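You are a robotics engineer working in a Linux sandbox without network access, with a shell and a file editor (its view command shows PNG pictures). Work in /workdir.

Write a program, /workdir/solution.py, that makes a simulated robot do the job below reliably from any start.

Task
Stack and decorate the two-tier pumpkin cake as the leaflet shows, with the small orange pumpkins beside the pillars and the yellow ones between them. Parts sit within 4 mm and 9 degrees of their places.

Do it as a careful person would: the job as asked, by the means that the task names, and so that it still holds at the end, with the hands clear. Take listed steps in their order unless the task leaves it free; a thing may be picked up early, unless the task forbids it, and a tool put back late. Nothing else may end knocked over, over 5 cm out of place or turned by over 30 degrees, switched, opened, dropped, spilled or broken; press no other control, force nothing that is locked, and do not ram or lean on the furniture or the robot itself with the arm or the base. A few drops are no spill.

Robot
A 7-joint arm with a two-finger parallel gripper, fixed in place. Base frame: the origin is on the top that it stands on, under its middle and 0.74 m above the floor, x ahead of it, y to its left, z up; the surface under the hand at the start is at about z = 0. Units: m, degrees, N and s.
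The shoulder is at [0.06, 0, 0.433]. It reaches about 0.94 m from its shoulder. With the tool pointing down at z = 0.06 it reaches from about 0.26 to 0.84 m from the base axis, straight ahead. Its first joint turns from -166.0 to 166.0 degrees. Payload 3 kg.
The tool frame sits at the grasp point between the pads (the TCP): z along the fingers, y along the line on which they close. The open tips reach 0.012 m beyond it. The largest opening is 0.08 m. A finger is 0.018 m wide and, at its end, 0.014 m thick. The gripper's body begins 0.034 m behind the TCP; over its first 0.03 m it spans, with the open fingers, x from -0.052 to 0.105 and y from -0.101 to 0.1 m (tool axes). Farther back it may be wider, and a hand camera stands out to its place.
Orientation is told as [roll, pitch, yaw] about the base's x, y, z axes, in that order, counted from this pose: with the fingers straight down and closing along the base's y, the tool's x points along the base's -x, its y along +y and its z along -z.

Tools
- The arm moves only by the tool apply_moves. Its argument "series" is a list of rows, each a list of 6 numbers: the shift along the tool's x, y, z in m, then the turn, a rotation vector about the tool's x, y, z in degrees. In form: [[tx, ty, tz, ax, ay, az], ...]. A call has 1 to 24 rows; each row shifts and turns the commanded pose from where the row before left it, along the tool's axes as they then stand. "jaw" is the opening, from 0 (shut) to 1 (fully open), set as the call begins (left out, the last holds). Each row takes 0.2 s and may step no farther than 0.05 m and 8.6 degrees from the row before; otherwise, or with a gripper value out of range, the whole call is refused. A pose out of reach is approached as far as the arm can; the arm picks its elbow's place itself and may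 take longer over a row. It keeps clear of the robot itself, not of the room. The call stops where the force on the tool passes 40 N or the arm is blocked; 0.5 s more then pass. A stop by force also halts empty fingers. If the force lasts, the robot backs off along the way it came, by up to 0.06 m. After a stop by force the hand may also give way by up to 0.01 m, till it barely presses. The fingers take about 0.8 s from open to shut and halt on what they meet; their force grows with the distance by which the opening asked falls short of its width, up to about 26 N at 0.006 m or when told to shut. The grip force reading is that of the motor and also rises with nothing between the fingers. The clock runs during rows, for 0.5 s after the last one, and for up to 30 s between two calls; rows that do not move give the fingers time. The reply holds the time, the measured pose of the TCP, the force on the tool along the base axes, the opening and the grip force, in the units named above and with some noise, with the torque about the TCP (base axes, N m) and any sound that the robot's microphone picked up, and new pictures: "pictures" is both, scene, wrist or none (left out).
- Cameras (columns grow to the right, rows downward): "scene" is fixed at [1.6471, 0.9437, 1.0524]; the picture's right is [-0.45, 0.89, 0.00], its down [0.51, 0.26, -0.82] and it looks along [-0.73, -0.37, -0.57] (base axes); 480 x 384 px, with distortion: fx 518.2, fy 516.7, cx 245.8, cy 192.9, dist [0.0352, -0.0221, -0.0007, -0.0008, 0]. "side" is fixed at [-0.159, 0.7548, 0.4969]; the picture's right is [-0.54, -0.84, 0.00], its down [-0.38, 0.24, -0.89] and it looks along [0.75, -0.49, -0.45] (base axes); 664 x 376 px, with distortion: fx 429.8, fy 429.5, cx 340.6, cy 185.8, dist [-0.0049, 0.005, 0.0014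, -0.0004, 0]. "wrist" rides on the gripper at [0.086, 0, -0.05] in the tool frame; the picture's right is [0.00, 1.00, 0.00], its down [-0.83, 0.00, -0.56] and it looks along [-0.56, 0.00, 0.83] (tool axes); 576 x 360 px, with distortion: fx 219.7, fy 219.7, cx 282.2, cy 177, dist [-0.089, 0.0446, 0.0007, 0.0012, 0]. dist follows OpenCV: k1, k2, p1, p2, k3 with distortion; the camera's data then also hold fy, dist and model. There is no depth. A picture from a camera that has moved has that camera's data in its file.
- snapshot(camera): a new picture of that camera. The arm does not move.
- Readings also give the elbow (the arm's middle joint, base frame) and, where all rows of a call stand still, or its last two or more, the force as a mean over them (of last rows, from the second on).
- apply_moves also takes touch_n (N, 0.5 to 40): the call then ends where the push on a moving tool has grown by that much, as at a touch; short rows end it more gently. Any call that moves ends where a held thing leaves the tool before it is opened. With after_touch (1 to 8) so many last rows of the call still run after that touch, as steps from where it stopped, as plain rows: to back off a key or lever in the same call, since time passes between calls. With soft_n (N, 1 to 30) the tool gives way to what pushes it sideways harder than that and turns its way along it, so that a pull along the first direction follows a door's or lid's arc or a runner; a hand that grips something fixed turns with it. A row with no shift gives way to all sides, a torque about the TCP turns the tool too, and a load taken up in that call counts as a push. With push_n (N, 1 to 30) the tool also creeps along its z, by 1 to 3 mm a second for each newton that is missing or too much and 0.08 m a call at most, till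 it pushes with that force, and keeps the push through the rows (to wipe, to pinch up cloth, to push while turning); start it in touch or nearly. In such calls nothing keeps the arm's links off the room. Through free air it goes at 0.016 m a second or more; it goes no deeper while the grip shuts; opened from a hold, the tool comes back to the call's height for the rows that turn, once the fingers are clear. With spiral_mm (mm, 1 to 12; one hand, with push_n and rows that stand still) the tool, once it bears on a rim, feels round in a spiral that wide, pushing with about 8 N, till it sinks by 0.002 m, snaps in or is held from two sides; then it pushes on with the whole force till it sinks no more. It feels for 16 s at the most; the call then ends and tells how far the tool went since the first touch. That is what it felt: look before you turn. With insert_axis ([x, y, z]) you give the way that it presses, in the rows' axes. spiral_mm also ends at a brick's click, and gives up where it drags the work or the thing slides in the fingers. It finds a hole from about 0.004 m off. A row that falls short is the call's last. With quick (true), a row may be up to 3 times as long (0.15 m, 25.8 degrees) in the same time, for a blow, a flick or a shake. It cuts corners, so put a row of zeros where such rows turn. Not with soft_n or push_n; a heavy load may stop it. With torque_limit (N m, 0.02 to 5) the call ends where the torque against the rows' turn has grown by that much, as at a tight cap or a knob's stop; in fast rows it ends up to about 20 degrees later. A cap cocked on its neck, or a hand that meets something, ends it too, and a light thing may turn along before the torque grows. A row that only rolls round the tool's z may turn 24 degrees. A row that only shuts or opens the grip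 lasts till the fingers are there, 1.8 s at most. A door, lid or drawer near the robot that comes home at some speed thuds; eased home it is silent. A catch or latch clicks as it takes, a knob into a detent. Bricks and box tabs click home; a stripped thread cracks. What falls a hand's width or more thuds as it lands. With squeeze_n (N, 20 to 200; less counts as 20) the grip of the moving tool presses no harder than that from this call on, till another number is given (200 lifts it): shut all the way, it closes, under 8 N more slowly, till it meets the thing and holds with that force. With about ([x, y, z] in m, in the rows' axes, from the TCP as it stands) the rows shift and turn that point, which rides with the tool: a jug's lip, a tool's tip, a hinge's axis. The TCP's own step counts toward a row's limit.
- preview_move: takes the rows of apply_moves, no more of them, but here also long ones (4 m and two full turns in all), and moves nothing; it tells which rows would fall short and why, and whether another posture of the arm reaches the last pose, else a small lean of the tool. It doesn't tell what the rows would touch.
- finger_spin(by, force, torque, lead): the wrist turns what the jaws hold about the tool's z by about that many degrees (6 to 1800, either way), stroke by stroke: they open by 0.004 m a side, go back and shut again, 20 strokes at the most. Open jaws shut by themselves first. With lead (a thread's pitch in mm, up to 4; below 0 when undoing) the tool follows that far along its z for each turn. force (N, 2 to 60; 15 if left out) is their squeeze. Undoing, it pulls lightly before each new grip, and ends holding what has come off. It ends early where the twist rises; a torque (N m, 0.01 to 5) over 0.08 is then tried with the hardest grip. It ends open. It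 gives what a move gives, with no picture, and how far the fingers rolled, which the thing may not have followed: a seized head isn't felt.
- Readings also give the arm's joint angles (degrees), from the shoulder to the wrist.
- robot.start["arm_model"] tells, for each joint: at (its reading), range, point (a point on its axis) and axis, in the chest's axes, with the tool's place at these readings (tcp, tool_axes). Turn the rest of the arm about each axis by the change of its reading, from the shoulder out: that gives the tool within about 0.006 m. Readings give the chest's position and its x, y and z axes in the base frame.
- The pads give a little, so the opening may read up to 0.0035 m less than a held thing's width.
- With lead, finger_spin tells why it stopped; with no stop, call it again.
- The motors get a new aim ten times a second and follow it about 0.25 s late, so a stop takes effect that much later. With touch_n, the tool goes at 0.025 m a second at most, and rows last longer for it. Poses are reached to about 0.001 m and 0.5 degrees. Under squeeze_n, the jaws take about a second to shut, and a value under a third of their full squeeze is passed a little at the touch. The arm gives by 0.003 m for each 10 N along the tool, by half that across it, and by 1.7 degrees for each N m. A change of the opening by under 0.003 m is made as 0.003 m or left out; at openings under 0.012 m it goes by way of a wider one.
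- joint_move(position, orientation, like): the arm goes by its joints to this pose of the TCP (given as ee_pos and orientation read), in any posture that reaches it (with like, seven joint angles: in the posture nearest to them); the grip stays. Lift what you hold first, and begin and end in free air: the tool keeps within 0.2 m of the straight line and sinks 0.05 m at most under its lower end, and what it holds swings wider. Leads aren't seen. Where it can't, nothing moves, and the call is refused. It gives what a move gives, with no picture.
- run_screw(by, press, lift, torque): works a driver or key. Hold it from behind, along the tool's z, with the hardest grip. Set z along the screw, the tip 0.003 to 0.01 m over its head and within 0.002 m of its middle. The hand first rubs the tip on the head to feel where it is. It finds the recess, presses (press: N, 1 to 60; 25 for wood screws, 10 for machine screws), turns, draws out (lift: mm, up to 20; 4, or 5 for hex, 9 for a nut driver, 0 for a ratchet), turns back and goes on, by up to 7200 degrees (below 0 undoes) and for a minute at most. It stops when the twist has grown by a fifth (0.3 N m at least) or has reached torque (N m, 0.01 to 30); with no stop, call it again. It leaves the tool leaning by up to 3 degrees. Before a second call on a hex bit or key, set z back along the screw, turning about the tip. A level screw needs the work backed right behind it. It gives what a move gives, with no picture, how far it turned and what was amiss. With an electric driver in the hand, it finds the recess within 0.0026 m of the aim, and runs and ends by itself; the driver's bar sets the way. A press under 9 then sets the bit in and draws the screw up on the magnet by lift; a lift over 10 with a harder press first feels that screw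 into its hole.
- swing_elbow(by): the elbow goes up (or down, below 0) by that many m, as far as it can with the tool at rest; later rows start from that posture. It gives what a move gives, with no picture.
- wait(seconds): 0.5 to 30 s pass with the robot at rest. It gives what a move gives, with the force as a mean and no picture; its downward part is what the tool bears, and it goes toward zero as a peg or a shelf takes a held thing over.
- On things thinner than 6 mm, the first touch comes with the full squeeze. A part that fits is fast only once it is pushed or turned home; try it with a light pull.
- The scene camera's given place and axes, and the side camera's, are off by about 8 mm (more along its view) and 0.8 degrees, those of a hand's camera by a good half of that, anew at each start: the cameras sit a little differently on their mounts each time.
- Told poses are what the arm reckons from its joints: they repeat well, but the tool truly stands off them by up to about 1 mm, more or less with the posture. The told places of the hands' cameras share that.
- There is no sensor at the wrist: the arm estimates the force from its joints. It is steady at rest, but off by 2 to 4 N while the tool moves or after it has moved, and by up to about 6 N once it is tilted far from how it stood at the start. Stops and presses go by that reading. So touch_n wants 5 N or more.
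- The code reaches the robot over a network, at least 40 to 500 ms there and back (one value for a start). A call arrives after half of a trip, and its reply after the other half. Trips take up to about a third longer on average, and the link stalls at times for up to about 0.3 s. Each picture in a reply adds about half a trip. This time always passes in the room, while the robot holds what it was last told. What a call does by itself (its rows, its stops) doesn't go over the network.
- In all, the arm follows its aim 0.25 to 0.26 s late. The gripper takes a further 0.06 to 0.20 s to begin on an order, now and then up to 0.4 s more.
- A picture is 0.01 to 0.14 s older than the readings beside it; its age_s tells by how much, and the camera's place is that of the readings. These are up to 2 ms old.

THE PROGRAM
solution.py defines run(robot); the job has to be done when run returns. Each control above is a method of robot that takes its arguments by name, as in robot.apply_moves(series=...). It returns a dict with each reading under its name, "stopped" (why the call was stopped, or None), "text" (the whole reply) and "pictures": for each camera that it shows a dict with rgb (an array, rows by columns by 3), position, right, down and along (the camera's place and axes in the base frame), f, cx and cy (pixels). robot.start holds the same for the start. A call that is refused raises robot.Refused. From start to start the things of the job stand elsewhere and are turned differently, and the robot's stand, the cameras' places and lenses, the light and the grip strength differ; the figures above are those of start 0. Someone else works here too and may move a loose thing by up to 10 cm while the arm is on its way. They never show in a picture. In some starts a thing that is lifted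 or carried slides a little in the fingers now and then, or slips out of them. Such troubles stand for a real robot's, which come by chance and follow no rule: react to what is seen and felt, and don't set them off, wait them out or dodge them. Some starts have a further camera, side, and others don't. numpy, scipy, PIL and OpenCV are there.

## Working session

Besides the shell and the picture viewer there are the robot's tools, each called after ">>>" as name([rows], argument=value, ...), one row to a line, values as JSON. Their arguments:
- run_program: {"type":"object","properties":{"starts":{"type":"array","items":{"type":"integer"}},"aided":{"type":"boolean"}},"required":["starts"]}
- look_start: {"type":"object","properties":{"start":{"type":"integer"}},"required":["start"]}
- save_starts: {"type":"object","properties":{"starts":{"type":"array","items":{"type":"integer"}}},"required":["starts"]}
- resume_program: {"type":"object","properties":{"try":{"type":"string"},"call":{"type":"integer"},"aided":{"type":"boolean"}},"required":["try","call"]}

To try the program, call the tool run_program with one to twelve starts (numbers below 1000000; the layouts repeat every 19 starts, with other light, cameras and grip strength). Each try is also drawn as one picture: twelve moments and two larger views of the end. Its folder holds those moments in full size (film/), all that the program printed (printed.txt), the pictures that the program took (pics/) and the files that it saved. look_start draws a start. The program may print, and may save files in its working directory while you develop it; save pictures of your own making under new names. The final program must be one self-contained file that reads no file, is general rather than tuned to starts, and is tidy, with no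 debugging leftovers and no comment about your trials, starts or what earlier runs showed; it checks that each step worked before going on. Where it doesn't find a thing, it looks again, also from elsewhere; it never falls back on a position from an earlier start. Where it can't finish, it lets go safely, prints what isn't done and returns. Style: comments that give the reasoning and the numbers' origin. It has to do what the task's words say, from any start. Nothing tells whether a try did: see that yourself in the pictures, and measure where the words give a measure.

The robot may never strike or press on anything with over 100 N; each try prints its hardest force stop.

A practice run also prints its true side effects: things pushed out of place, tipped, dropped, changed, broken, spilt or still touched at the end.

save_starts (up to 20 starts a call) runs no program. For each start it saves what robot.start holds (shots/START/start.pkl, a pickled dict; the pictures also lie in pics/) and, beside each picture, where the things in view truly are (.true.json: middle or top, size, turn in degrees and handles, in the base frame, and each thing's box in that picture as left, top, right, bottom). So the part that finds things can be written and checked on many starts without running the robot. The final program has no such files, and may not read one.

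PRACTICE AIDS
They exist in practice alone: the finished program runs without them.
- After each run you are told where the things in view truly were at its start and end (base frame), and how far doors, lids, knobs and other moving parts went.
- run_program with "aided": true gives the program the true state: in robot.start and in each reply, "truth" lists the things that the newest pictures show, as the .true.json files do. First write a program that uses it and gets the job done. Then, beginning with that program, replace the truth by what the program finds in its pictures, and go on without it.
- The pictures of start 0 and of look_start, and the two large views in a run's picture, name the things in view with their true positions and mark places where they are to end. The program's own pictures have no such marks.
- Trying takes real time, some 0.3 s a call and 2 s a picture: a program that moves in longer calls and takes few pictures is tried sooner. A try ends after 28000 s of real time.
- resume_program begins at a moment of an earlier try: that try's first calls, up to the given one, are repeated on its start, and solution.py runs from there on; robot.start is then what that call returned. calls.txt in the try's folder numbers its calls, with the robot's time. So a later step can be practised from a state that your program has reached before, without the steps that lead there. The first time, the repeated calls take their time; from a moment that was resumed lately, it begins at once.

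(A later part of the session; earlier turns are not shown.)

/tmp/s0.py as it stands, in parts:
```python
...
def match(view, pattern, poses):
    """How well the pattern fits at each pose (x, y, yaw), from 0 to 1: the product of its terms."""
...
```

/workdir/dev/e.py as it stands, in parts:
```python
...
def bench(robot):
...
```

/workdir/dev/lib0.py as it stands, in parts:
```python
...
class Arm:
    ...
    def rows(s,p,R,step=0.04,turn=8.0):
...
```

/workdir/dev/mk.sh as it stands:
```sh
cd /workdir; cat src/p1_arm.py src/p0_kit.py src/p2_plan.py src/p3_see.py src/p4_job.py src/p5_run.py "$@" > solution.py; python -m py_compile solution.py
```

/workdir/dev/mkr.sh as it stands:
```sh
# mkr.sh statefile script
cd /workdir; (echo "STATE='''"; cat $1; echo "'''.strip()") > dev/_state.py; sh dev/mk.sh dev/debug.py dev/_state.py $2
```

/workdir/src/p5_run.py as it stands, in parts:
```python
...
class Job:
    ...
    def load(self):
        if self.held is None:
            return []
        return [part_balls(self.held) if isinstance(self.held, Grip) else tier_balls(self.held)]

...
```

>>> run_program(starts=[20,23,26,27,14,25], aided=true)

```text
start 20: the program ran to its end; ended at 552 s after 349 calls; force stops 0; side effects: none; picture: runs/157_start20/film.png
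truly, at the start (base frame, m): cake pillar middle [0.724, -0.263, 0.07], turned 140.0 degrees; cake pillar middle [0.773, -0.305, 0.07], turned 140.0 degrees; cake pillar middle [0.823, -0.348, 0.07], turned 140.0 degrees; small sugar pumpkin middle [0.424, 0.072, 0.036], turned 138.0 degrees; small sugar pumpkin middle [0.376, 0.116, 0.036], turned 138.0 degrees; small sugar pumpkin middle [0.332, 0.068, 0.036], turned 138.0 degrees; small sugar pumpkin middle [0.38, 0.024, 0.036], turned 138.0 degrees; small sugar pumpkin middle [0.328, 0.16, 0.036], turned 138.0 degrees; small sugar pumpkin middle [0.284, 0.112, 0.036], turned 138.0 degrees; small cake tier middle [0.676, -0.42, 0.073], turned 140.0 degrees; large sugar pumpkin middle [0.297, -0.029, 0.041], turned 138.0 degrees; cinnamon stick middle [0.235, 0.028, 0.032], turned 138.0 degrees; large cake tier middle [0.474, -0.184, 0.039], turned 135.0 degrees; decoration board middle [0.302, 0.035, 0.017], turned 138.0 degrees; cake leaflet middle [0.275, -0.379, 0.133], turned 134.0 degrees
truly, at the end (base frame, m): cake pillar middle [0.462, -0.14, 0.07], turned -97.0 degrees; cake pillar middle [0.442, -0.216, 0.07], turned -168.0 degrees; cake pillar middle [0.518, -0.196, 0.07], turned -150.0 degrees; small sugar pumpkin middle [0.453, -0.105, 0.08], turned 173.0 degrees; small sugar pumpkin middle [0.396, -0.163, 0.08], turned 93.0 degrees; small sugar pumpkin middle [0.552, -0.205, 0.08], turned 173.0 degrees; small sugar pumpkin middle [0.496, -0.262, 0.08], turned 113.0 degrees; small sugar pumpkin middle [0.417, -0.241, 0.08], turned -93.0 degrees; small sugar pumpkin middle [0.532, -0.127, 0.08], turned 168.0 degrees; small cake tier middle [0.474, -0.183, 0.148], turned -105.0 degrees; large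 sugar pumpkin middle [0.473, -0.184, 0.188], turned 178.0 degrees; cinnamon stick middle [0.473, -0.185, 0.221], turned 162.0 degrees; large cake tier middle [0.474, -0.184, 0.039], turned 135.0 degrees; cake leaflet middle [0.275, -0.379, 0.133], turned 134.0 degrees; decoration board middle [0.302, 0.035, 0.017], turned 138.0 degrees; tier board middle [0.699, -0.393, 0.026], turned 140.0 degrees

start 23: the program ran to its end; ended at 542 s after 294 calls; force stops 0; side effects: cake upper broken; picture: runs/157_start23/film.png
truly, at the start (base frame, m): cake pillar middle [0.699, 0.398, 0.07], turned 180.0 degrees; cake pillar middle [0.764, 0.398, 0.07], turned 180.0 degrees; cake pillar middle [0.829, 0.397, 0.07], turned 180.0 degrees; small sugar pumpkin middle [0.262, 0.381, 0.036], turned 177.0 degrees; small sugar pumpkin middle [0.197, 0.384, 0.036], turned 177.0 degrees; small sugar pumpkin middle [0.194, 0.319, 0.036], turned 177.0 degrees; small sugar pumpkin middle [0.259, 0.316, 0.036], turned 177.0 degrees; small sugar pumpkin middle [0.132, 0.387, 0.036], turned 177.0 degrees; small sugar pumpkin middle [0.129, 0.322, 0.036], turned 177.0 degrees; small cake tier middle [0.763, 0.248, 0.073], turned 180.0 degrees; large sugar pumpkin middle [0.23, 0.223, 0.041], turned 177.0 degrees; cinnamon stick middle [0.145, 0.227, 0.032], turned 177.0 degrees; cake leaflet middle [0.504, -0.032, 0.133], turned 176.0 degrees; large cake tier middle [0.465, 0.255, 0.039], turned -180.0 degrees
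truly, at the end (base frame, m): cake pillar middle [0.504, 0.277, 0.07], turned -125.0 degrees; cake pillar middle [0.426, 0.277, 0.07], turned -79.0 degrees; cake pillar middle [0.465, 0.21, 0.07], turned -121.0 degrees; small sugar pumpkin middle [0.536, 0.295, 0.08], turned 106.0 degrees; small sugar pumpkin middle [0.465, 0.336, 0.08], turned 178.0 degrees; small sugar pumpkin middle [0.465, 0.173, 0.08], turned -18.0 degrees; small sugar pumpkin middle [0.395, 0.214, 0.08], turned 162.0 degrees; small sugar pumpkin middle [0.395, 0.295, 0.08], turned -138.0 degrees; small sugar pumpkin middle [0.535, 0.214, 0.08], turned 42.0 degrees; small cake tier middle [0.76, 0.241, 0.068], turned 177.0 degrees; large sugar pumpkin middle [0.23, 0.223, 0.041], turned 177.0 degrees; cinnamon stick middle [0.145, 0.227, 0.032], turned 177.0 degrees; tier board middle [0.75, 0.274, 0.026], turned 177.0 degrees; large cake tier middle [0.465, 0.255, 0.039], turned 180.0 degrees; cake leaflet middle [0.504, -0.032, 0.133], turned 176.0 degrees
TROUBLE firm_up the small tier is not in the fingers
TROUBLE overview no free path for the arm
TROUBLE overview no free path for the arm
TROUBLE overview no free path for the arm
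Stopped: no free path for the arm. Not done: large pumpkin, cinnamon stick, small tier

start 26: the program ran to its end; ended at 621 s after 331 calls; force stops 0; side effects: cake upper broken; picture: runs/157_start26/film.png
truly, at the start (base frame, m): cake pillar middle [0.664, 0.368, 0.07], turned -169.0 degrees; cake pillar middle [0.728, 0.381, 0.07], turned -169.0 degrees; cake pillar middle [0.791, 0.394, 0.07], turned -169.0 degrees; small sugar pumpkin middle [0.207, 0.406, 0.036], turned -164.0 degrees; small sugar pumpkin middle [0.145, 0.388, 0.036], turned -164.0 degrees; small sugar pumpkin middle [0.163, 0.326, 0.036], turned -164.0 degrees; small sugar pumpkin middle [0.226, 0.344, 0.036], turned -164.0 degrees; small sugar pumpkin middle [0.083, 0.37, 0.036], turned -164.0 degrees; small sugar pumpkin middle [0.101, 0.307, 0.036], turned -164.0 degrees; small cake tier middle [0.757, 0.234, 0.073], turned -169.0 degrees; large sugar pumpkin middle [0.228, 0.246, 0.041], turned -164.0 degrees; cinnamon stick middle [0.147, 0.222, 0.032], turned -164.0 degrees; large cake tier middle [0.465, 0.255, 0.039], turned -180.0 degrees; cake leaflet middle [0.436, -0.031, 0.133], turned -174.0 degrees; decoration board middle [0.176, 0.282, 0.017], turned -164.0 degrees
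truly, at the end (base frame, m): cake pillar middle [0.465, 0.21, 0.07], turned -47.0 degrees; cake pillar middle [0.504, 0.277, 0.07], turned -126.0 degrees; cake pillar middle [0.426, 0.277, 0.07], turned -79.0 degrees; small sugar pumpkin middle [0.465, 0.174, 0.08], turned 0.0 degrees; small sugar pumpkin middle [0.535, 0.214, 0.08], turned 106.0 degrees; small sugar pumpkin middle [0.394, 0.295, 0.08], turned -180.0 degrees; small sugar pumpkin middle [0.465, 0.335, 0.08], turned -153.0 degrees; small sugar pumpkin middle [0.536, 0.295, 0.08], turned 172.0 degrees; small sugar pumpkin middle [0.395, 0.214, 0.08], turned 152.0 degrees; small cake tier middle [0.804, 0.265, 0.058], turned -173.0 degrees; large sugar pumpkin middle [0.228, 0.246, 0.041], turned -164.0 degrees; cinnamon stick middle [0.147, 0.222, 0.032], turned -164.0 degrees; tier board middle [0.749, 0.267, 0.026], turned -169.0 degrees; large cake tier middle [0.465, 0.255, 0.039], turned 180.0 degrees
TROUBLE firm_up the small tier is not in the fingers
TROUBLE stack_tier there is no free way to the small tier
TROUBLE stack_tier there is no free way to the small tier
TROUBLE stack_tier there is no free way to the small tier
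Stopped: there is no free way to the small tier. Not done: large pumpkin, cinnamon stick, small tier

start 27: the program ran to its end; ended at 520 s after 361 calls; force stops 0; side effects: none; picture: runs/157_start27/film.png
truly, at the start (base frame, m): cake pillar middle [0.686, 0.39, 0.07], turned 174.0 degrees; cake pillar middle [0.75, 0.383, 0.07], turned 174.0 degrees; cake pillar middle [0.815, 0.376, 0.07], turned 174.0 degrees; small sugar pumpkin middle [0.258, 0.399, 0.036], turned 172.0 degrees; small sugar pumpkin middle [0.194, 0.408, 0.036], turned 172.0 degrees; small sugar pumpkin middle [0.185, 0.343, 0.036], turned 172.0 degrees; small sugar pumpkin middle [0.249, 0.334, 0.036], turned 172.0 degrees; small sugar pumpkin middle [0.13, 0.416, 0.036], turned 172.0 degrees; small sugar pumpkin middle [0.121, 0.352, 0.036], turned 172.0 degrees; small cake tier middle [0.734, 0.234, 0.073], turned 174.0 degrees; large sugar pumpkin middle [0.212, 0.244, 0.041], turned 172.0 degrees; cinnamon stick middle [0.128, 0.255, 0.032], turned 172.0 degrees; cake leaflet middle [0.448, -0.025, 0.133], turned 177.0 degrees; large cake tier middle [0.465, 0.255, 0.039], turned 180.0 degrees
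truly, at the end (base frame, m): cake pillar middle [0.466, 0.21, 0.07], turned -67.0 degrees; cake pillar middle [0.504, 0.278, 0.07], turned -141.0 degrees; cake pillar middle [0.426, 0.277, 0.07], turned -66.0 degrees; small sugar pumpkin middle [0.465, 0.174, 0.08], turned -25.0 degrees; small sugar pumpkin middle [0.535, 0.214, 0.08], turned 67.0 degrees; small sugar pumpkin middle [0.395, 0.295, 0.08], turned -128.0 degrees; small sugar pumpkin middle [0.465, 0.336, 0.08], turned -177.0 degrees; small sugar pumpkin middle [0.536, 0.295, 0.08], turned 162.0 degrees; small sugar pumpkin middle [0.395, 0.214, 0.08], turned 128.0 degrees; small cake tier middle [0.465, 0.254, 0.147], turned -59.0 degrees; large sugar pumpkin middle [0.465, 0.254, 0.186], turned 93.0 degrees; cinnamon stick middle [0.465, 0.253, 0.219], turned 130.0 degrees; large cake tier middle [0.465, 0.255, 0.039], turned -180.0 degrees; cake leaflet middle [0.448, -0.025, 0.133], turned 177.0 degrees; tier board middle [0.738, 0.268, 0.026], turned 174.0 degrees; decoration board middle [0.179, 0.299, 0.017], turned 172.0 degrees

start 14: the program ran to its end; ended at 597 s after 390 calls; force stops 0; side effects: none; picture: runs/157_start14/film.png
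truly, at the start (base frame, m): cake pillar middle [0.699, 0.346, 0.07], turned -156.0 degrees; cake pillar middle [0.758, 0.373, 0.07], turned -156.0 degrees; cake pillar middle [0.817, 0.4, 0.07], turned -156.0 degrees; small sugar pumpkin middle [0.231, 0.382, 0.036], turned -179.0 degrees; small sugar pumpkin middle [0.166, 0.38, 0.036], turned -179.0 degrees; small sugar pumpkin middle [0.167, 0.315, 0.036], turned -179.0 degrees; small sugar pumpkin middle [0.232, 0.317, 0.036], turned -179.0 degrees; small sugar pumpkin middle [0.101, 0.379, 0.036], turned -179.0 degrees; small sugar pumpkin middle [0.102, 0.314, 0.036], turned -179.0 degrees; small cake tier middle [0.82, 0.237, 0.073], turned -156.0 degrees; large sugar pumpkin middle [0.208, 0.221, 0.041], turned -179.0 degrees; cinnamon stick middle [0.123, 0.22, 0.032], turned -179.0 degrees; decoration board middle [0.168, 0.27, 0.017], turned -179.0 degrees; large cake tier middle [0.465, 0.255, 0.039], turned -180.0 degrees
truly, at the end (base frame, m): cake pillar middle [0.465, 0.209, 0.07], turned -66.0 degrees; cake pillar middle [0.504, 0.277, 0.07], turned -101.0 degrees; cake pillar middle [0.427, 0.277, 0.07], turned -112.0 degrees; small sugar pumpkin middle [0.465, 0.174, 0.08], turned -2.0 degrees; small sugar pumpkin middle [0.535, 0.214, 0.08], turned 91.0 degrees; small sugar pumpkin middle [0.396, 0.296, 0.08], turned 166.0 degrees; small sugar pumpkin middle [0.465, 0.336, 0.08], turned -158.0 degrees; small sugar pumpkin middle [0.535, 0.295, 0.08], turned 155.0 degrees; small sugar pumpkin middle [0.395, 0.214, 0.08], turned 76.0 degrees; small cake tier middle [0.465, 0.255, 0.148], turned -60.0 degrees; large sugar pumpkin middle [0.465, 0.255, 0.188], turned -149.0 degrees; cinnamon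 stick middle [0.466, 0.255, 0.221], turned -168.0 degrees; large cake tier middle [0.465, 0.255, 0.039], turned 180.0 degrees; cake leaflet middle [0.456, -0.033, 0.133], turned 177.0 degrees; decoration board middle [0.168, 0.27, 0.017], turned -179.0 degrees; tier board middle [0.806, 0.27, 0.026], turned -155.0 degrees
TROUBLE stack_tier the small tier did not slide to the edge of its pedestal

start 25: the program ran to its end; ended at 707 s after 423 calls; force stops 0; side effects: none; picture: runs/157_start25/film.png
truly, at the start (base frame, m): cake pillar middle [0.676, 0.378, 0.07], turned -177.0 degrees; cake pillar middle [0.741, 0.381, 0.07], turned -177.0 degrees; cake pillar middle [0.805, 0.385, 0.07], turned -177.0 degrees; small sugar pumpkin middle [0.255, 0.394, 0.036], turned -174.0 degrees; small sugar pumpkin middle [0.19, 0.387, 0.036], turned -174.0 degrees; small sugar pumpkin middle [0.197, 0.322, 0.036], turned -174.0 degrees; small sugar pumpkin middle [0.262, 0.33, 0.036], turned -174.0 degrees; small sugar pumpkin middle [0.126, 0.38, 0.036], turned -174.0 degrees; small sugar pumpkin middle [0.133, 0.315, 0.036], turned -174.0 degrees; small cake tier middle [0.749, 0.232, 0.073], turned -177.0 degrees; large sugar pumpkin middle [0.248, 0.232, 0.041], turned -174.0 degrees; cinnamon stick middle [0.163, 0.223, 0.032], turned -174.0 degrees; decoration board middle [0.203, 0.278, 0.017], turned -174.0 degrees; large cake tier middle [0.465, 0.255, 0.039], turned 180.0 degrees
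truly, at the end (base frame, m): cake pillar middle [0.465, 0.21, 0.07], turned -82.0 degrees; cake pillar middle [0.504, 0.278, 0.07], turned -130.0 degrees; cake pillar middle [0.426, 0.277, 0.07], turned -82.0 degrees; small sugar pumpkin middle [0.465, 0.175, 0.08], turned 6.0 degrees; small sugar pumpkin middle [0.535, 0.215, 0.08], turned 81.0 degrees; small sugar pumpkin middle [0.394, 0.295, 0.08], turned -173.0 degrees; small sugar pumpkin middle [0.465, 0.336, 0.08], turned -155.0 degrees; small sugar pumpkin middle [0.535, 0.296, 0.08], turned 153.0 degrees; small sugar pumpkin middle [0.396, 0.214, 0.08], turned 82.0 degrees; small cake tier middle [0.464, 0.256, 0.148], turned -60.0 degrees; large sugar pumpkin middle [0.465, 0.256, 0.188], turned 122.0 degrees; cinnamon stick middle [0.465, 0.257, 0.221], turned 127.0 degrees; large cake tier middle [0.465, 0.255, 0.039], turned -180.0 degrees; cake leaflet middle [0.462, -0.028, 0.133], turned 179.0 degrees; tier board middle [0.747, 0.267, 0.026], turned -177.0 degrees; decoration board middle [0.203, 0.278, 0.017], turned -174.0 degrees
TROUBLE set_in the pillar stuck in its hole
TROUBLE set_in the pillar stuck in its hole
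TROUBLE pick the thing is not in the fingers
```

```bash
cd /workdir/runs; for s in 20 23 26 27 14 25; do echo == $s; awk '/jaw 0.0470/{f=1;n=0} f{printf "%s%s/%s%s ", ($4=="jaw"?"["$5"]":""), ($4=="jaw"?$16:$14), ($4=="jaw"?$17:$15), (/stopped/?"S":""); if(++n>26){print ""; exit}}' 157_start$s/all.txt; done
```

```text
== 20
[0.0470]0.0512/7.5 0.0465/3.3 0.0465/3.9S 0.0465/3.4 0.0465/3.3 0.0465/2.9 0.0471/4.6 0.0471/4.5 0.0471/4.9 0.0471/4.2 0.0471/4.7 0.0471/4.5 0.0471/4.6 0.0471/4.9 0.0471/3.9 0.0471/4.6 0.0471/4.4 0.0468/4.4 0.0471/4.9 0.0468/4.4 0.0471/4.5 0.0471/4.4 0.0471/4.8 [0.0800]0.08/0.1 0.08/0.0 0.08/0.0 0.08/0.1 
== 23
[0.0470]0.0543/6.0 0.0471/2.2 0.0471/1.7 0.0471/1.6 0.0471/1.6 0.0471/1.2 [0.0440]0.0438/0.3S 0.0441/1.3 0.0441/1.5 0.0441/1.4 0.0441/1.5 0.0441/1.8 [0.0410]0.0408/0.3S 0.0414/2.0 0.0414/1.9 0.0414/2.4 0.0414/2.2 0.0414/1.8 0.0417/3.9 0.0408/0.0S == 26
[0.0470]0.0483/7.7 0.0469/0.6 0.0479/2.4 0.0479/2.2 0.0479/2.5 0.0479/1.9 [0.0440]0.0395/11.3S 0.0444/1.3 0.0448/2.8 0.0448/2.1 0.0448/1.5 0.0448/1.7 [0.0410]0.0374/14.7S 0.0416/3.8 0.0409/1.5S 0.0416/2.9 0.0416/2.7 0.0416/2.7 0.0399/0.2S 0.0395/0.0 0.0395/0.2 0.0395/0.0 0.0395/0.1 0.0395/0.0 0.0395/0.1 0.0395/0.1 0.0395/0.1 
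== 27
[0.0470]0.05/13.5 0.0477/1.8 0.0477/1.9 0.0477/2.2 0.0477/2.6 0.0477/1.8 [0.0440]0.0435/5.0S 0.0435/5.2 0.0435/5.2 0.0435/5.2 0.0435/5.8 0.0435/5.0 0.0437/5.8 0.0437/5.8 0.0437/5.6 0.0437/6.6 0.0437/6.1 0.0437/5.3 0.0437/6.1 0.0437/6.1 0.0437/6.3 0.0437/5.8 0.0437/6.2 0.0437/6.2 0.0437/5.3 0.0437/6.5 0.0437/5.7 
== 14
[0.0470]0.0561/0.7 0.0469/3.5 0.0469/3.9 0.0469/4.0 0.0469/3.3 0.0469/3.3 0.0471/4.8 0.0471/3.8 0.0471/4.3 0.0471/4.2 0.0471/4.6 0.0471/4.6 0.0471/3.8 0.0471/3.9 0.0471/4.3 0.0471/4.8 0.0471/4.4 0.0471/3.5 0.0471/4.5 0.0471/4.7 0.0471/4.3 0.0471/4.6 0.0471/4.3 [0.0800]0.0801/0.1 0.0801/0.1 0.0801/0.1 0.0801/0.1 
== 25
[0.0470]0.0483/3.7 0.0479/2.9 0.0479/2.8 0.0479/3.1 0.0479/2.3 0.0479/2.7 [0.0440]0.0455/6.2 0.0451/5.0 0.0451/5.5 0.0451/5.2 0.0451/5.5 0.0451/5.4 0.0455/5.6 0.0455/5.6 0.0455/5.5 0.0455/5.7 0.0455/5.7 0.0455/5.9 0.0455/5.6 0.0455/6.0 0.0455/5.5 0.0455/6.3 0.0455/5.8 0.0455/5.5 0.0455/5.9 0.0455/6.1 0.0455/5.7 
```

```bash
cd /workdir/runs; python - <<'EOF'
import re,glob,collections,numpy as np
for d in sorted(glob.glob('156_*'))+sorted(glob.glob('157_*')):
    o=collections.defaultdict(list); rows=[]
    for l in open(d+'/all.txt'):
        m=re.match(r'(\d+) (\w+) (\d+) (?:jaw ([\d.]+))? ([\d.]+) \[.*\] ([\d.]+) ([\d.]+) ?(.*)',l)
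        if m: rows.append(m.groups())
    if d.startswith('156'):
        print(d,' '.join('%+.1f'%((float(r[5])-float(r[3]))*1e3) for r in rows[:20:2]),' | ',' '.join('%+.1f'%((float(b[5])-float(r[3]))*1e3) for r,b in zip(rows[:20:2],rows[1:20:2])))
    else:
        for r,b in zip(rows,rows[1:]):
            if r[3] and not b[3]: o[float(r[3])*1e3].append('%.1f'%(float(b[5])*1e3)+('/%.0f'%float(b[6]) if float(b[6])>1 else ''))
        print(d,{k:dict(collections.Counter(v)) for k,v in o.items() if k in (16,32,36,40,60,80)})
EOF
```

```text
156_start19 +0.1 +0.4 -0.5 -0.2 +0.1 +0.3 +0.4 -0.2 -0.2 +0.1  |  +0.1 +0.4 -0.5 -0.2 +0.1 +0.3 +0.4 -0.2 -0.2 +0.1
156_start20 +0.4 +0.4 -0.2 +0.1 +0.1 +0.3 -0.2 -0.2 +0.1 +0.4  |  +0.4 +0.4 -0.2 +0.1 +0.1 +0.3 -0.2 -0.2 +0.1 +0.4
156_start22 +0.0 +0.1 -0.3 -0.2 +0.0 +0.1 +0.4 -0.3 -0.1 +0.1  |  +0.0 +0.1 -0.3 -0.2 +0.0 +0.1 +0.4 -0.3 -0.1 +0.1
156_start23 -0.3 -0.1 +0.3 +0.5 -0.4 -0.2 +0.2 +0.4 -0.5 -0.2  |  -0.3 -0.1 +0.3 +0.5 -0.4 -0.2 +0.2 +0.4 -0.5 -0.2
156_start25 +0.1 +0.3 -0.4 -0.1 +0.2 +0.3 -0.3 -0.1 -0.2 +0.1  |  +0.1 +0.3 -0.4 -0.1 +0.2 +0.3 -0.3 -0.1 -0.2 +0.1
156_start26 +0.1 +0.3 +0.3 -0.1 -0.2 +0.0 +0.4 -0.5 -0.2 +0.1  |  +0.1 +0.3 +0.3 -0.1 -0.2 +0.0 +0.4 -0.5 -0.2 +0.1
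156_start27 +0.0 +0.3 -0.3 -0.2 +0.0 +0.2 +0.6 -0.3 -0.1 +0.3  |  +0.0 +0.3 -0.3 -0.2 +0.0 +0.2 +0.6 -0.3 -0.1 +0.3
156_start29 -0.4 -0.1 +0.2 +0.3 -0.3 -0.2 +0.1 +0.2 -0.5 -0.2  |  -0.4 -0.1 +0.2 +0.3 -0.3 -0.2 +0.1 +0.2 -0.5 -0.2
157_start14 {36.0: {'35.9': 7, '36.3': 2}, 32.0: {'32.3': 2, '31.5': 1}, 40.0: {'39.6': 1, '39.8': 5}, 80.0: {'79.6': 2, '80.1': 5}, 16.0: {'15.8': 2, '15.6': 1, '16.5': 1}, 60.0: {'60.1': 1}}
157_start20 {36.0: {'35.7': 3, '36.0': 6}, 32.0: {'31.6': 3}, 40.0: {'39.7': 1, '40.0': 5}, 80.0: {'80.0': 2, '79.7': 1}, 16.0: {'15.8': 1}, 60.0: {'60.1': 1}}
157_start23 {36.0: {'35.7': 6, '35.4': 1, '36.0': 2}, 32.0: {'31.5': 2, '31.8': 1}, 40.0: {'39.9': 6}, 80.0: {'80.1': 1, '79.8': 1}, 16.0: {'16.5': 1}}
157_start25 {36.0: {'36.0': 7, '36.4': 2, '35.7': 2}, 32.0: {'31.5': 1, '31.8': 2}, 40.0: {'39.5': 1, '40.3': 5, '39.9': 1}, 80.0: {'79.8': 1, '79.4': 1, '80.1': 1}, 16.0: {'15.7': 1}, 60.0: {'59.8': 1}}
157_start26 {36.0: {'36.0': 7, '36.4': 1, '35.7': 1}, 32.0: {'32.2': 1, '31.5': 1, '31.8': 1}, 40.0: {'39.5': 1, '40.3': 5}, 80.0: {'79.4': 4, '79.8': 1}, 16.0: {'15.7': 1}}
157_start27 {36.0: {'36.5': 3, '35.9': 4, '36.1': 2}, 32.0: {'32.5': 3}, 40.0: {'40.5': 1, '40.1': 5}, 80.0: {'79.6': 1, '80.0': 2}, 16.0: {'15.8': 1}, 60.0: {'59.9': 1}}
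```

```bash
cd /workdir; cp dev/e3.py dev/e.py; cat >> dev/e.py <<'EOF'
def run(robot):
    job,arm,P,rep,st,enter,call=bench(robot); Z=[0.0]*6; rng=np.random.default_rng(0)
    def c(rows,**k): arm.reply=job.robot.apply_moves(series=rows,**k); return arm.width*1e3,arm.squeeze,bool(arm.reply['stopped'])
    enter(); out=[]
    for i in range(70):
        f=rng.random()
        c([Z],jaw=(70+f)/80); e=c([Z])[0]-70-f
        w=51+f; a=c([Z],jaw=w/80); b=c([Z]*3)
        out.append((e,i,a[0]-w,a[1],a[2],b[0]-w,b[1],b[2]))
    pickle.dump(out,open('out.pkl','wb'))
    print('done')
EOF
sh dev/mkr.sh runs/092_start11/state292_add_part.txt dev/e.py
```

```text
(no output)
```

>>> resume_program(try="092_start11", call=292, aided=true)

```text
start 11: the program ran to its end; ended at 973 s after 292 calls; force stops 0; side effects: cake upper is still touched; picture: runs/158_start11/film.png
truly, at the start (base frame, m): cake pillar middle [0.687, 0.38, 0.07], turned -169.0 degrees; cake pillar middle [0.751, 0.393, 0.07], turned -169.0 degrees; cake pillar middle [0.814, 0.406, 0.07], turned -169.0 degrees; small sugar pumpkin middle [0.223, 0.401, 0.036], turned -174.0 degrees; small sugar pumpkin middle [0.158, 0.394, 0.036], turned -174.0 degrees; small sugar pumpkin middle [0.165, 0.329, 0.036], turned -174.0 degrees; small sugar pumpkin middle [0.23, 0.336, 0.036], turned -174.0 degrees; small sugar pumpkin middle [0.093, 0.387, 0.036], turned -174.0 degrees; small sugar pumpkin middle [0.1, 0.322, 0.036], turned -174.0 degrees; small cake tier middle [0.781, 0.246, 0.073], turned -169.0 degrees; large sugar pumpkin middle [0.215, 0.239, 0.041], turned -174.0 degrees; cinnamon stick middle [0.13, 0.23, 0.032], turned -174.0 degrees; large cake tier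 middle [0.465, 0.255, 0.039], turned -180.0 degrees; cake leaflet middle [0.449, -0.026, 0.133], turned 178.0 degrees
truly, at the end (base frame, m): cake pillar middle [0.465, 0.21, 0.07], turned -46.0 degrees; cake pillar middle [0.503, 0.279, 0.07], turned -113.0 degrees; cake pillar middle [0.425, 0.278, 0.07], turned -113.0 degrees; small sugar pumpkin middle [0.464, 0.174, 0.08], turned 6.0 degrees; small sugar pumpkin middle [0.535, 0.214, 0.08], turned 81.0 degrees; small sugar pumpkin middle [0.394, 0.295, 0.08], turned 172.0 degrees; small sugar pumpkin middle [0.464, 0.336, 0.08], turned -164.0 degrees; small sugar pumpkin middle [0.535, 0.295, 0.08], turned 147.0 degrees; small sugar pumpkin middle [0.394, 0.215, 0.08], turned 66.0 degrees; small cake tier middle [0.46, 0.264, 0.155], turned -175.0 degrees; large sugar pumpkin middle [0.215, 0.239, 0.041], turned -174.0 degrees; cinnamon stick middle [0.13, 0.23, 0.032], turned -174.0 degrees; large cake tier middle [0.465, 0.255, 0.039], turned -180.0 degrees; cake leaflet middle [0.449, -0.026, 0.133], turned 178.0 degrees; tier board middle [0.774, 0.281, 0.026], turned -169.0 degrees; decoration board middle [0.17, 0.285, 0.017], turned -174.0 degrees
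done
```

```bash
cd /workdir; python - <<'EOF'
import pickle
o=pickle.load(open('runs/158_start11/out.pkl','rb'))
for k,r in enumerate(sorted(o)): print('%+.2f #%02d %+.1f/%.0f%s %+.1f/%.0f%s'%(r[0],r[1],r[2],r[3],'S' if r[4] else ' ',r[5],r[6],'S' if r[7] else ' '),end=' | ' if k%4!=3 else '\n')
EOF
```

```text
-0.49 #62 +0.1/2  +0.1/2S | -0.43 #13 +0.2/1  +0.2/2S | -0.40 #60 -0.0/2S -0.0/2  | -0.40 #11 +0.2/2  +0.2/1S
-0.39 #42 +0.0/1S +0.0/1  | -0.38 #63 +0.0/2S +0.0/2  | -0.37 #68 -0.2/2S -0.2/2  | -0.34 #32 +0.1/1  +0.1/1S
-0.33 #34 +0.1/1  +0.1/1  | -0.32 #21 +0.1/1S +0.1/1  | -0.26 #53 +0.1/2  +0.1/2S | -0.24 #02 +0.2/2  +0.2/2 
-0.23 #46 -1.2/2S -1.2/2  | -0.18 #27 +0.0/1  +0.0/1  | -0.17 #40 -1.4/2S -1.4/2  | -0.14 #67 -1.9/3S -1.1/3 
-0.14 #17 +0.1/2  +0.1/2  | -0.14 #54 -1.7/2S -1.1/2  | -0.13 #38 -1.5/2  -1.7/2  | -0.13 #07 +0.3/2  +0.3/1 
-0.11 #05 +0.1/2  +0.1/1S | -0.09 #45 +0.1/1S +0.1/0  | -0.05 #29 +0.1/0  +0.1/1  | -0.05 #23 -0.8/2S -1.0/2 
-0.03 #49 -0.8/2S -0.8/2  | -0.02 #10 +0.6/1  -0.2/1  | +0.00 #26 -1.2/1  -1.2/1  | +0.01 #44 -0.8/2S -0.8/1 
+0.02 #25 -1.4/1  -1.6/2  | +0.04 #39 -1.0/2  -1.0/2  | +0.08 #41 -1.1/2S -1.3/2  | +0.11 #30 -1.1/2  -1.3/1 
+0.14 #16 -1.5/3  -1.7/2  | +0.15 #59 -1.9/3S -1.3/3  | +0.17 #20 -1.2/3  -1.4/3  | +0.18 #19 -1.4/2  -1.4/2 
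+0.18 #24 -1.2/1S -1.2/1  | +0.20 #66 -0.4/2S -0.4/2  | +0.20 #61 -1.6/2S -1.6/2  | +0.21 #50 -1.0/1S -1.0/1 
+0.22 #15 -1.2/3  -1.2/2  | +0.25 #55 -2.0/3S -2.6/3  | +0.29 #35 -1.3/2S -1.5/2  | +0.29 #69 -1.7/3S -1.1/2 
+0.31 #37 -1.1/2  -1.1/2  | +0.32 #52 -0.3/2S -0.3/1  | +0.33 #65 -2.3/2S -0.5/2  | +0.34 #12 -1.1/1  -1.3/2 
+0.35 #56 -2.1/2S -2.3/3  | +0.36 #00 -0.0/2S -0.0/2  | +0.38 #03 +0.6/2S +0.6/2  | +0.39 #04 -1.0/2  -1.0/2 
+0.40 #57 -0.2/1S -0.2/2  | +0.41 #31 -0.6/2S -0.6/1  | +0.46 #08 -1.1/3  -1.3/2  | +0.46 #43 -0.9/3S -1.1/2 
+0.46 #09 -0.1/1S -0.3/0  | +0.47 #14 -1.3/2  -1.3/2  | +0.48 #33 -0.5/1  -0.5/1  | +0.50 #18 -0.9/1  -0.9/2 
+0.50 #64 -1.3/3S -1.5/2  | +0.51 #36 -1.3/2S -1.5/2  | +0.51 #28 -0.1/1S -0.1/1  | +0.52 #48 -1.3/2  -1.3/2 
+0.53 #22 -0.1/1S -0.3/1  | +0.53 #01 -0.5/2S -0.5/2  | +0.56 #51 -0.0/1S -0.0/2  | +0.57 #58 -0.0/2S -0.0/1 
+0.58 #47 -0.0/1S -0.0/2  | +0.59 #06 -0.0/1S -0.0/1  | 
```

```bash
cd /workdir; cp dev/e3.py dev/e.py; cat >> dev/e.py <<'EOF'
def run(robot):
    job,arm,P,rep,st,enter,call=bench(robot); Z=[0.0]*6; rng=np.random.default_rng(0)
    def c(rows,**k): arm.reply=job.robot.apply_moves(series=rows,**k); return arm.width*1e3,arm.squeeze,bool(arm.reply['stopped'])
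    enter(); out=[]
    for rpt in range(4):
      for T in range(6,29):
        f=rng.random(); c([Z],jaw=(51+T+f)/80); r=c([Z])[0]; e=r-51-T-f
        want=(0.1,0.4)[rpt%2]; w=r-T-want
        a=c([Z],jaw=w/80); b=c([Z]*3)
        out.append((T,rpt,a[0]-w,a[1],a[2],b[0]-w,b[1],b[2]))
    pickle.dump(out,open('out.pkl','wb'))
EOF
sh dev/mkr.sh runs/092_start11/state292_add_part.txt dev/e.py
```

```text
(no output)
```

>>> resume_program(try="092_start11", call=292, aided=true)

```text
start 11: the program ran to its end; ended at 1100 s after 380 calls; force stops 0; side effects: cake upper is still touched; picture: runs/159_start11/film.png
truly, at the start (base frame, m): cake pillar middle [0.687, 0.38, 0.07], turned -169.0 degrees; cake pillar middle [0.751, 0.393, 0.07], turned -169.0 degrees; cake pillar middle [0.814, 0.406, 0.07], turned -169.0 degrees; small sugar pumpkin middle [0.223, 0.401, 0.036], turned -174.0 degrees; small sugar pumpkin middle [0.158, 0.394, 0.036], turned -174.0 degrees; small sugar pumpkin middle [0.165, 0.329, 0.036], turned -174.0 degrees; small sugar pumpkin middle [0.23, 0.336, 0.036], turned -174.0 degrees; small sugar pumpkin middle [0.093, 0.387, 0.036], turned -174.0 degrees; small sugar pumpkin middle [0.1, 0.322, 0.036], turned -174.0 degrees; small cake tier middle [0.781, 0.246, 0.073], turned -169.0 degrees; large sugar pumpkin middle [0.215, 0.239, 0.041], turned -174.0 degrees; cinnamon stick middle [0.13, 0.23, 0.032], turned -174.0 degrees; large cake tier middle [0.465, 0.255, 0.039], turned -180.0 degrees; cake leaflet middle [0.449, -0.026, 0.133], turned 178.0 degrees
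truly, at the end (base frame, m): cake pillar middle [0.465, 0.21, 0.07], turned -49.0 degrees; cake pillar middle [0.505, 0.278, 0.07], turned -112.0 degrees; cake pillar middle [0.425, 0.278, 0.07], turned -113.0 degrees; small sugar pumpkin middle [0.464, 0.174, 0.08], turned 6.0 degrees; small sugar pumpkin middle [0.535, 0.214, 0.08], turned 81.0 degrees; small sugar pumpkin middle [0.394, 0.295, 0.08], turned 172.0 degrees; small sugar pumpkin middle [0.464, 0.336, 0.08], turned -164.0 degrees; small sugar pumpkin middle [0.535, 0.295, 0.08], turned 147.0 degrees; small sugar pumpkin middle [0.394, 0.215, 0.08], turned 66.0 degrees; small cake tier middle [0.458, 0.258, 0.153], turned -179.0 degrees; large sugar pumpkin middle [0.215, 0.239, 0.041], turned -174.0 degrees; cinnamon stick middle [0.13, 0.23, 0.032], turned -174.0 degrees; large cake tier middle [0.465, 0.255, 0.039], turned -180.0 degrees; cake leaflet middle [0.449, -0.026, 0.133], turned 178.0 degrees; tier board middle [0.774, 0.281, 0.026], turned -169.0 degrees; decoration board middle [0.17, 0.285, 0.017], turned -174.0 degrees
```

```bash
cd /workdir; cat > dev/o.py <<'EOF'
import pickle,sys,glob
o=pickle.load(open(sorted(glob.glob('/workdir/runs/%s*/out.pkl'%sys.argv[1]))[-1],'rb')); last=None
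for r in sorted(o):
    if r[0]!=last: print('\n%s:'%(r[0],),end=''); last=r[0]
    print(' %+.1f/%.0f%s%+.1f/%.0f%s'%(r[2],r[3],'S' if r[4] else ' ',r[5],r[6],'S' if r[7] else ' '),end='|')
print()
EOF
python dev/o.py 159
```

```text
6: -0.5/3S-0.9/2 | -1.0/2S-1.2/2 | -0.5/2S-0.7/2 | -0.6/2S-0.6/2 |
7: -1.5/3S-1.7/2 | -0.6/2S-0.6/2 | -1.5/2S-1.7/2 | -0.6/2 -0.6/1 |
8: -1.9/3S-0.9/3 | -0.8/2 -0.8/1 | -0.9/2S-0.9/2 | -0.6/1S-0.6/2 |
9: -1.3/3S-1.3/2 | -0.2/1S-0.2/1 | -0.9/2S-0.9/1 | -1.4/2S-1.6/3 |
10: -1.1/3S-1.3/2 | -0.2/2S-0.2/2 | -0.9/2S-0.9/2 | -1.2/2S-1.2/2 |
11: -0.9/3 -1.3/2 | -1.6/2S-1.6/2 | -1.1/2S-1.3/2 | -0.6/2S-0.6/2 |
12: -0.9/0S-1.1/2 | -1.0/2S-1.0/2 | -0.9/2S-1.1/1 | -1.8/2S-1.8/2 |
13: -1.3/2 -1.3/2 | -1.8/3S-1.8/2 | -1.9/2S+0.3/10 | -0.2/2S-0.2/2 |
14: -1.1/3S-1.3/2 | -0.6/3S-0.8/2 | -0.9/2S-0.9/2 | -1.0/2S-1.2/2 |
15: -1.3/2 -1.5/1 | -1.4/2S-1.4/2 | -1.9/2S-1.9/2 | -0.8/2S-0.8/2 |
16: -0.7/1S-0.7/2 | -1.8/2S-1.8/3 | -1.1/2S-1.1/2 | -2.0/3S-0.4/2 |
17: -0.7/2S-0.7/2 | -1.8/3S+0.8/2 | -1.1/2S-1.1/2 | -1.4/2S-1.4/2 |
18: -0.5/2S-0.5/1 | +0.0/1S+0.0/1 | -0.7/2S-0.7/2 | +0.0/2S+0.0/1 |
19: -0.7/2S-0.7/2 | -1.2/2S-1.2/1 | -1.5/2S-1.7/2 | -0.2/1S-0.2/1 |
20: -0.5/2S-0.5/2 | +0.0/2S+0.0/2 | -1.3/2S-1.3/2 | -2.6/2S+0.0/1 |
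21: -0.7/2S-0.7/2 | -0.6/2 -1.0/1 | -0.7/2S-0.9/1 | -1.0/2S-1.0/2 |
22: -0.9/2S-0.9/1 | -1.8/2S-1.8/3 | -0.7/2S-0.7/1 | -2.2/3S+0.2/2 |
23: -0.7/1S-0.7/2 | -1.4/2S-1.6/2 | -0.7/2S-0.7/2 | -1.0/3S-1.0/3 |
24: -0.5/2S-0.5/2 | -1.4/2S-1.6/2 | -0.5/1S-0.5/1 | -1.8/2S-2.6/3 |
25: -0.9/2S-1.1/1 | -1.2/2S-1.2/2 | -1.3/2S-1.3/2 | -1.6/3S-1.8/2 |
26: -1.1/3S-1.3/2 | -1.2/1S-1.2/2 | -2.1/2S-0.3/2 | -1.4/2S-1.6/2 |
27: -1.1/2S-1.1/1 | -1.6/2S-1.6/2 | -1.3/2S-1.3/2 | -1.2/2S-1.2/2 |
28: -0.7/2S-0.7/1 | -1.2/2S-1.4/2 | -1.7/3S-1.7/2 | -2.0/4S-1.4/2 |
```

```bash
cd /workdir; cp dev/e3.py dev/e.py; cat >> dev/e.py <<'EOF'
def run(robot):
    job,arm,P,rep,st,enter,call=bench(robot); Z=[0.0]*6; rng=np.random.default_rng(0)
    def c(rows,**k): arm.reply=job.robot.apply_moves(series=rows,**k); return arm.width*1e3,arm.squeeze,bool(arm.reply['stopped'])
    enter(); out=[]
    for W in (52,50,47):
      for i in range(24):
        f=(i*0.382)%1
        c([Z],jaw=(70+f)/80); e=c([Z])[0]-70-f
        w=W+f; a=c([Z],jaw=w/80); b=c([Z]*3)
        out.append(((W,round(e*5)/5),i,a[0]-w,a[1],a[2],b[0]-w,b[1],b[2]))
    pickle.dump(out,open('out.pkl','wb'))
EOF
sh dev/mkr.sh runs/092_start2/state285_add_part.txt dev/e.py
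```

```text
(no output)
```

>>> resume_program(try="092_start2", call=285, aided=true)

```text
start 2: the program ran to its end; ended at 803 s after 302 calls; force stops 0; side effects: cake upper broken; cake upper is still touched; picture: runs/160_start2/film.png
truly, at the start (base frame, m): cake pillar middle [0.682, 0.393, 0.07], turned 175.0 degrees; cake pillar middle [0.747, 0.386, 0.07], turned 175.0 degrees; cake pillar middle [0.812, 0.38, 0.07], turned 175.0 degrees; small sugar pumpkin middle [0.234, 0.394, 0.036], turned -177.0 degrees; small sugar pumpkin middle [0.169, 0.39, 0.036], turned -177.0 degrees; small sugar pumpkin middle [0.173, 0.325, 0.036], turned -177.0 degrees; small sugar pumpkin middle [0.238, 0.329, 0.036], turned -177.0 degrees; small sugar pumpkin middle [0.104, 0.386, 0.036], turned -177.0 degrees; small sugar pumpkin middle [0.108, 0.322, 0.036], turned -177.0 degrees; small cake tier middle [0.733, 0.237, 0.073], turned 175.0 degrees; large sugar pumpkin middle [0.218, 0.233, 0.041], turned -177.0 degrees; cinnamon stick middle [0.134, 0.228, 0.032], turned -177.0 degrees; cake leaflet middle [0.403, -0.033, 0.133], turned 173.0 degrees; large cake tier middle [0.465, 0.255, 0.039], turned -180.0 degrees
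truly, at the end (base frame, m): cake pillar middle [0.504, 0.278, 0.07], turned -147.0 degrees; cake pillar middle [0.425, 0.278, 0.07], turned -96.0 degrees; cake pillar middle [0.465, 0.211, 0.07], turned -95.0 degrees; small sugar pumpkin middle [0.534, 0.295, 0.08], turned 108.0 degrees; small sugar pumpkin middle [0.465, 0.335, 0.08], turned -167.0 degrees; small sugar pumpkin middle [0.465, 0.174, 0.08], turned -12.0 degrees; small sugar pumpkin middle [0.394, 0.214, 0.08], turned 154.0 degrees; small sugar pumpkin middle [0.394, 0.296, 0.08], turned -136.0 degrees; small sugar pumpkin middle [0.535, 0.215, 0.08], turned 34.0 degrees; small cake tier middle [0.455, 0.26, 0.159], turned -179.0 degrees; large sugar pumpkin middle [0.218, 0.233, 0.041], turned -177.0 degrees; cinnamon stick middle [0.134, 0.228, 0.032], turned -177.0 degrees; large cake tier middle [0.465, 0.255, 0.039], turned 180.0 degrees; cake leaflet middle [0.403, -0.033, 0.133], turned 173.0 degrees; tier board middle [0.736, 0.272, 0.026], turned 175.0 degrees; decoration board middle [0.176, 0.28, 0.017], turned -177.0 degrees
```

```bash
cd /workdir; python dev/o.py 160
```

```text
(47, -0.4): +0.5/3 +0.5/3 | +0.6/2 +0.6/2 |
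(47, -0.2): +0.4/4 +0.4/3 | +0.6/3 +0.6/2 | +0.5/2 +0.5/2 | +0.4/2 +0.4/2 |
(47, 0.0): +0.9/4 +0.9/3 | +0.7/2 +0.7/2 |
(47, 0.2): +0.8/3 +0.8/3 | +1.0/4 +1.0/3 | +1.2/2 +0.5/2S| +0.8/2 +0.1/2S| +0.6/3 +10.2/1S| -1.8/5S-0.1/2 |
(47, 0.4): +0.5/2S+0.8/2 | +0.5/2S+0.8/3 | +0.4/2S+0.7/3 | -0.1/2S-0.1/1 | -6.9/9S+0.2/2 | +0.6/2S+0.6/2 |
(47, 0.6): +0.5/4 +0.5/4 | +0.5/3 +0.5/3 | -0.3/3S+0.7/2 | +0.1/2 +0.1/1 |
(50, -0.4): +0.2/2 +0.2/1S| +0.2/2 +0.2/2S|
(50, -0.2): +0.9/2 +0.6/2 | +0.5/1 +0.1/2 | +0.4/2 +0.1/2S|
(50, 0.0): +0.3/2 +0.3/1 | +0.6/1 +0.6/1 | +0.2/2 +0.2/1 | +0.7/2 +0.3/2 | +0.2/2 +0.2/2 |
(50, 0.2): +10.0/1S+0.4/1 | +0.7/1 +0.0/1S| -0.1/1S-0.1/1 | +0.4/1 +0.4/1 | -6.5/2S+0.3/1 | +0.4/2 +0.4/2 | +0.0/1S+0.0/1 | -0.1/1S-0.1/2 |
(50, 0.4): +0.3/1S+0.7/2 | +0.6/2 +0.3/2 | -0.1/0S+0.2/2 | -1.0/2S-1.3/2 | -0.0/2S-0.0/2 |
(50, 0.6): -6.0/2S+0.5/1 |
(52, -0.4): +0.3/2 +0.3/2S|
(52, -0.2): +0.3/2 +0.3/2 | +0.6/2 +0.3/1 | +0.1/2 +0.1/2S| +0.4/2 +0.1/1 |
(52, 0.0): +0.4/2 +0.4/2 | +0.6/2 +0.3/1 | +0.3/1 +0.3/1 | +0.3/2 +0.3/2 | +0.5/1 +0.5/1 | +0.4/2 +0.4/1 | +0.6/1 +0.3/1 |
(52, 0.2): +0.5/2 +0.5/1 | -1.6/6 +0.5/1 | -0.6/10 -2.3/3S| +0.2/1 +0.2/1 | +0.5/1 +0.5/1 | -1.3/3 -1.3/2 | -2.2/4 -0.2/1 |
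(52, 0.4): -2.1/4 -6.2/12 | -0.7/2S-1.0/2 | -1.0/2 -1.3/2 | -1.0/3S-1.0/2 | +0.2/0 +0.2/1 |
```

```bash
cd /workdir; cp dev/e3.py dev/e.py; cat >> dev/e.py <<'EOF'
def run(robot):
    job,arm,P,rep,st,enter,call=bench(robot); Z=[0.0]*6; rng=np.random.default_rng(0)
    def c(rows,**k): arm.reply=job.robot.apply_moves(series=rows,**k); return arm.width*1e3,arm.squeeze,bool(arm.reply['stopped'])
    def phase():
        c([Z],jaw=1,squeeze_n=200); rs=[c([Z],jaw=w/80)[0] for w in (76,72,68,64,80)]
        return np.angle(np.exp(2j*np.pi*np.array(rs)).sum())/2/np.pi
    enter(); out=[]; ph=None
    for W in (50,48,47,46):
      for sq in (200,20):
        for i in range(6):
            if i%3==0 or bad: ph=phase(); print('%.2f'%ph,end=' ')
            else: c([Z],jaw=1,squeeze_n=200)
            w=W+ph+0.37; a=c([Z],jaw=w/80,squeeze_n=sq); b=c([Z]*3); bad=min(a[0],b[0])<w-0.5 or a[2] or b[2]
            out.append(((W,sq),i,a[0]-w,a[1],a[2],b[0]-w,b[1],b[2]))
    pickle.dump(out,open('out.pkl','wb'))
EOF
sh dev/mkr.sh runs/092_start11/state292_add_part.txt dev/e.py
```

```text
(no output)
```

>>> resume_program(try="092_start11", call=292, aided=true)

```text
start 11: the program ran to its end; ended at 1089 s after 336 calls; force stops 0; side effects: cake upper is still touched; picture: runs/161_start11/film.png
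truly, at the start (base frame, m): cake pillar middle [0.687, 0.38, 0.07], turned -169.0 degrees; cake pillar middle [0.751, 0.393, 0.07], turned -169.0 degrees; cake pillar middle [0.814, 0.406, 0.07], turned -169.0 degrees; small sugar pumpkin middle [0.223, 0.401, 0.036], turned -174.0 degrees; small sugar pumpkin middle [0.158, 0.394, 0.036], turned -174.0 degrees; small sugar pumpkin middle [0.165, 0.329, 0.036], turned -174.0 degrees; small sugar pumpkin middle [0.23, 0.336, 0.036], turned -174.0 degrees; small sugar pumpkin middle [0.093, 0.387, 0.036], turned -174.0 degrees; small sugar pumpkin middle [0.1, 0.322, 0.036], turned -174.0 degrees; small cake tier middle [0.781, 0.246, 0.073], turned -169.0 degrees; large sugar pumpkin middle [0.215, 0.239, 0.041], turned -174.0 degrees; cinnamon stick middle [0.13, 0.23, 0.032], turned -174.0 degrees; large cake tier middle [0.465, 0.255, 0.039], turned -180.0 degrees; cake leaflet middle [0.449, -0.026, 0.133], turned 178.0 degrees
truly, at the end (base frame, m): cake pillar middle [0.465, 0.21, 0.07], turned -46.0 degrees; cake pillar middle [0.504, 0.278, 0.07], turned -113.0 degrees; cake pillar middle [0.426, 0.279, 0.07], turned -112.0 degrees; small sugar pumpkin middle [0.464, 0.174, 0.08], turned 6.0 degrees; small sugar pumpkin middle [0.535, 0.214, 0.08], turned 81.0 degrees; small sugar pumpkin middle [0.394, 0.295, 0.08], turned 172.0 degrees; small sugar pumpkin middle [0.464, 0.335, 0.081], turned -167.0 degrees; small sugar pumpkin middle [0.535, 0.295, 0.08], turned 147.0 degrees; small sugar pumpkin middle [0.394, 0.215, 0.08], turned 66.0 degrees; small cake tier middle [0.467, 0.308, 0.142], turned -133.0 degrees; large sugar pumpkin middle [0.215, 0.239, 0.041], turned -174.0 degrees; cinnamon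 stick middle [0.13, 0.23, 0.032], turned -174.0 degrees; large cake tier middle [0.465, 0.255, 0.039], turned -180.0 degrees; cake leaflet middle [0.449, -0.026, 0.133], turned 178.0 degrees; tier board middle [0.774, 0.281, 0.026], turned -169.0 degrees; decoration board middle [0.17, 0.285, 0.017], turned -174.0 degrees
0.35 0.35 0.35 0.35 0.08 0.35 -0.00 0.35 0.35 0.35 0.35 0.45 0.35 0.35 0.15 0.35 0.35 0.35 0.35 0.35 0.35 0.03 0.08 0.45 0.20 0.03 -0.00 -0.00 0.03 -0.00 -0.00 0.03 -0.00 -0.40 0.03 -0.40
```

```bash
cd /workdir; python dev/o.py 161
```

```text
(46, 20): -0.8/0 -0.8/0 | -0.8/0 -0.8/0 | -0.8/0 -0.8/1 | -0.8/0 -0.8/0 | -0.8/0 -0.8/0 | +0.4/0 +0.4/1 |
(46, 200): -0.4/0 -0.4/0 | -0.4/0 -0.4/0 | -0.4/0 -0.4/0 | -0.4/0 -0.4/0 | -0.4/1 -0.4/0 | -0.4/0 -0.4/0 |
(47, 20): +1.2/0 +1.2/0 | -0.2/1 -0.2/0 | +0.0/0 +0.0/1 | +1.2/0 +1.2/0 | -0.4/0 -0.4/1 | +0.0/0 +0.0/0 |
(47, 200): +0.4/0 +0.4/0 | +0.4/1 +0.4/0 | +0.4/0 +0.4/0 | -0.2/1 -0.2/0 | -0.2/0 -0.2/0 | -0.2/0 -0.2/1 |
(48, 20): -1.1/3S-1.1/2 | -0.5/2S-0.5/2 | -1.1/2S-1.1/2 | -0.8/3S-0.8/2 | -0.4/3S-0.4/3 | +1.0/5 +0.4/3 |
(48, 200): -1.5/4S-1.7/4 | -1.5/5S+0.1/2 | -0.1/2S-0.1/2 | -1.5/3S-1.5/2 | -1.1/2S-1.1/2 | -1.3/3S-1.5/2 |
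(50, 20): -0.4/2S-0.4/2 | -0.7/3 -0.9/2 | -0.5/3S-0.7/2 | -0.7/3 -0.7/3 | -0.7/2S-0.7/2 | -0.0/0S+0.4/2 |
(50, 200): -0.5/4S-0.7/2 | -1.1/3S-1.3/3 | -1.3/3S-1.3/2 | -0.9/3S-1.1/3 | +0.2/2 -0.0/2S| -0.9/4S-1.1/2 |
```

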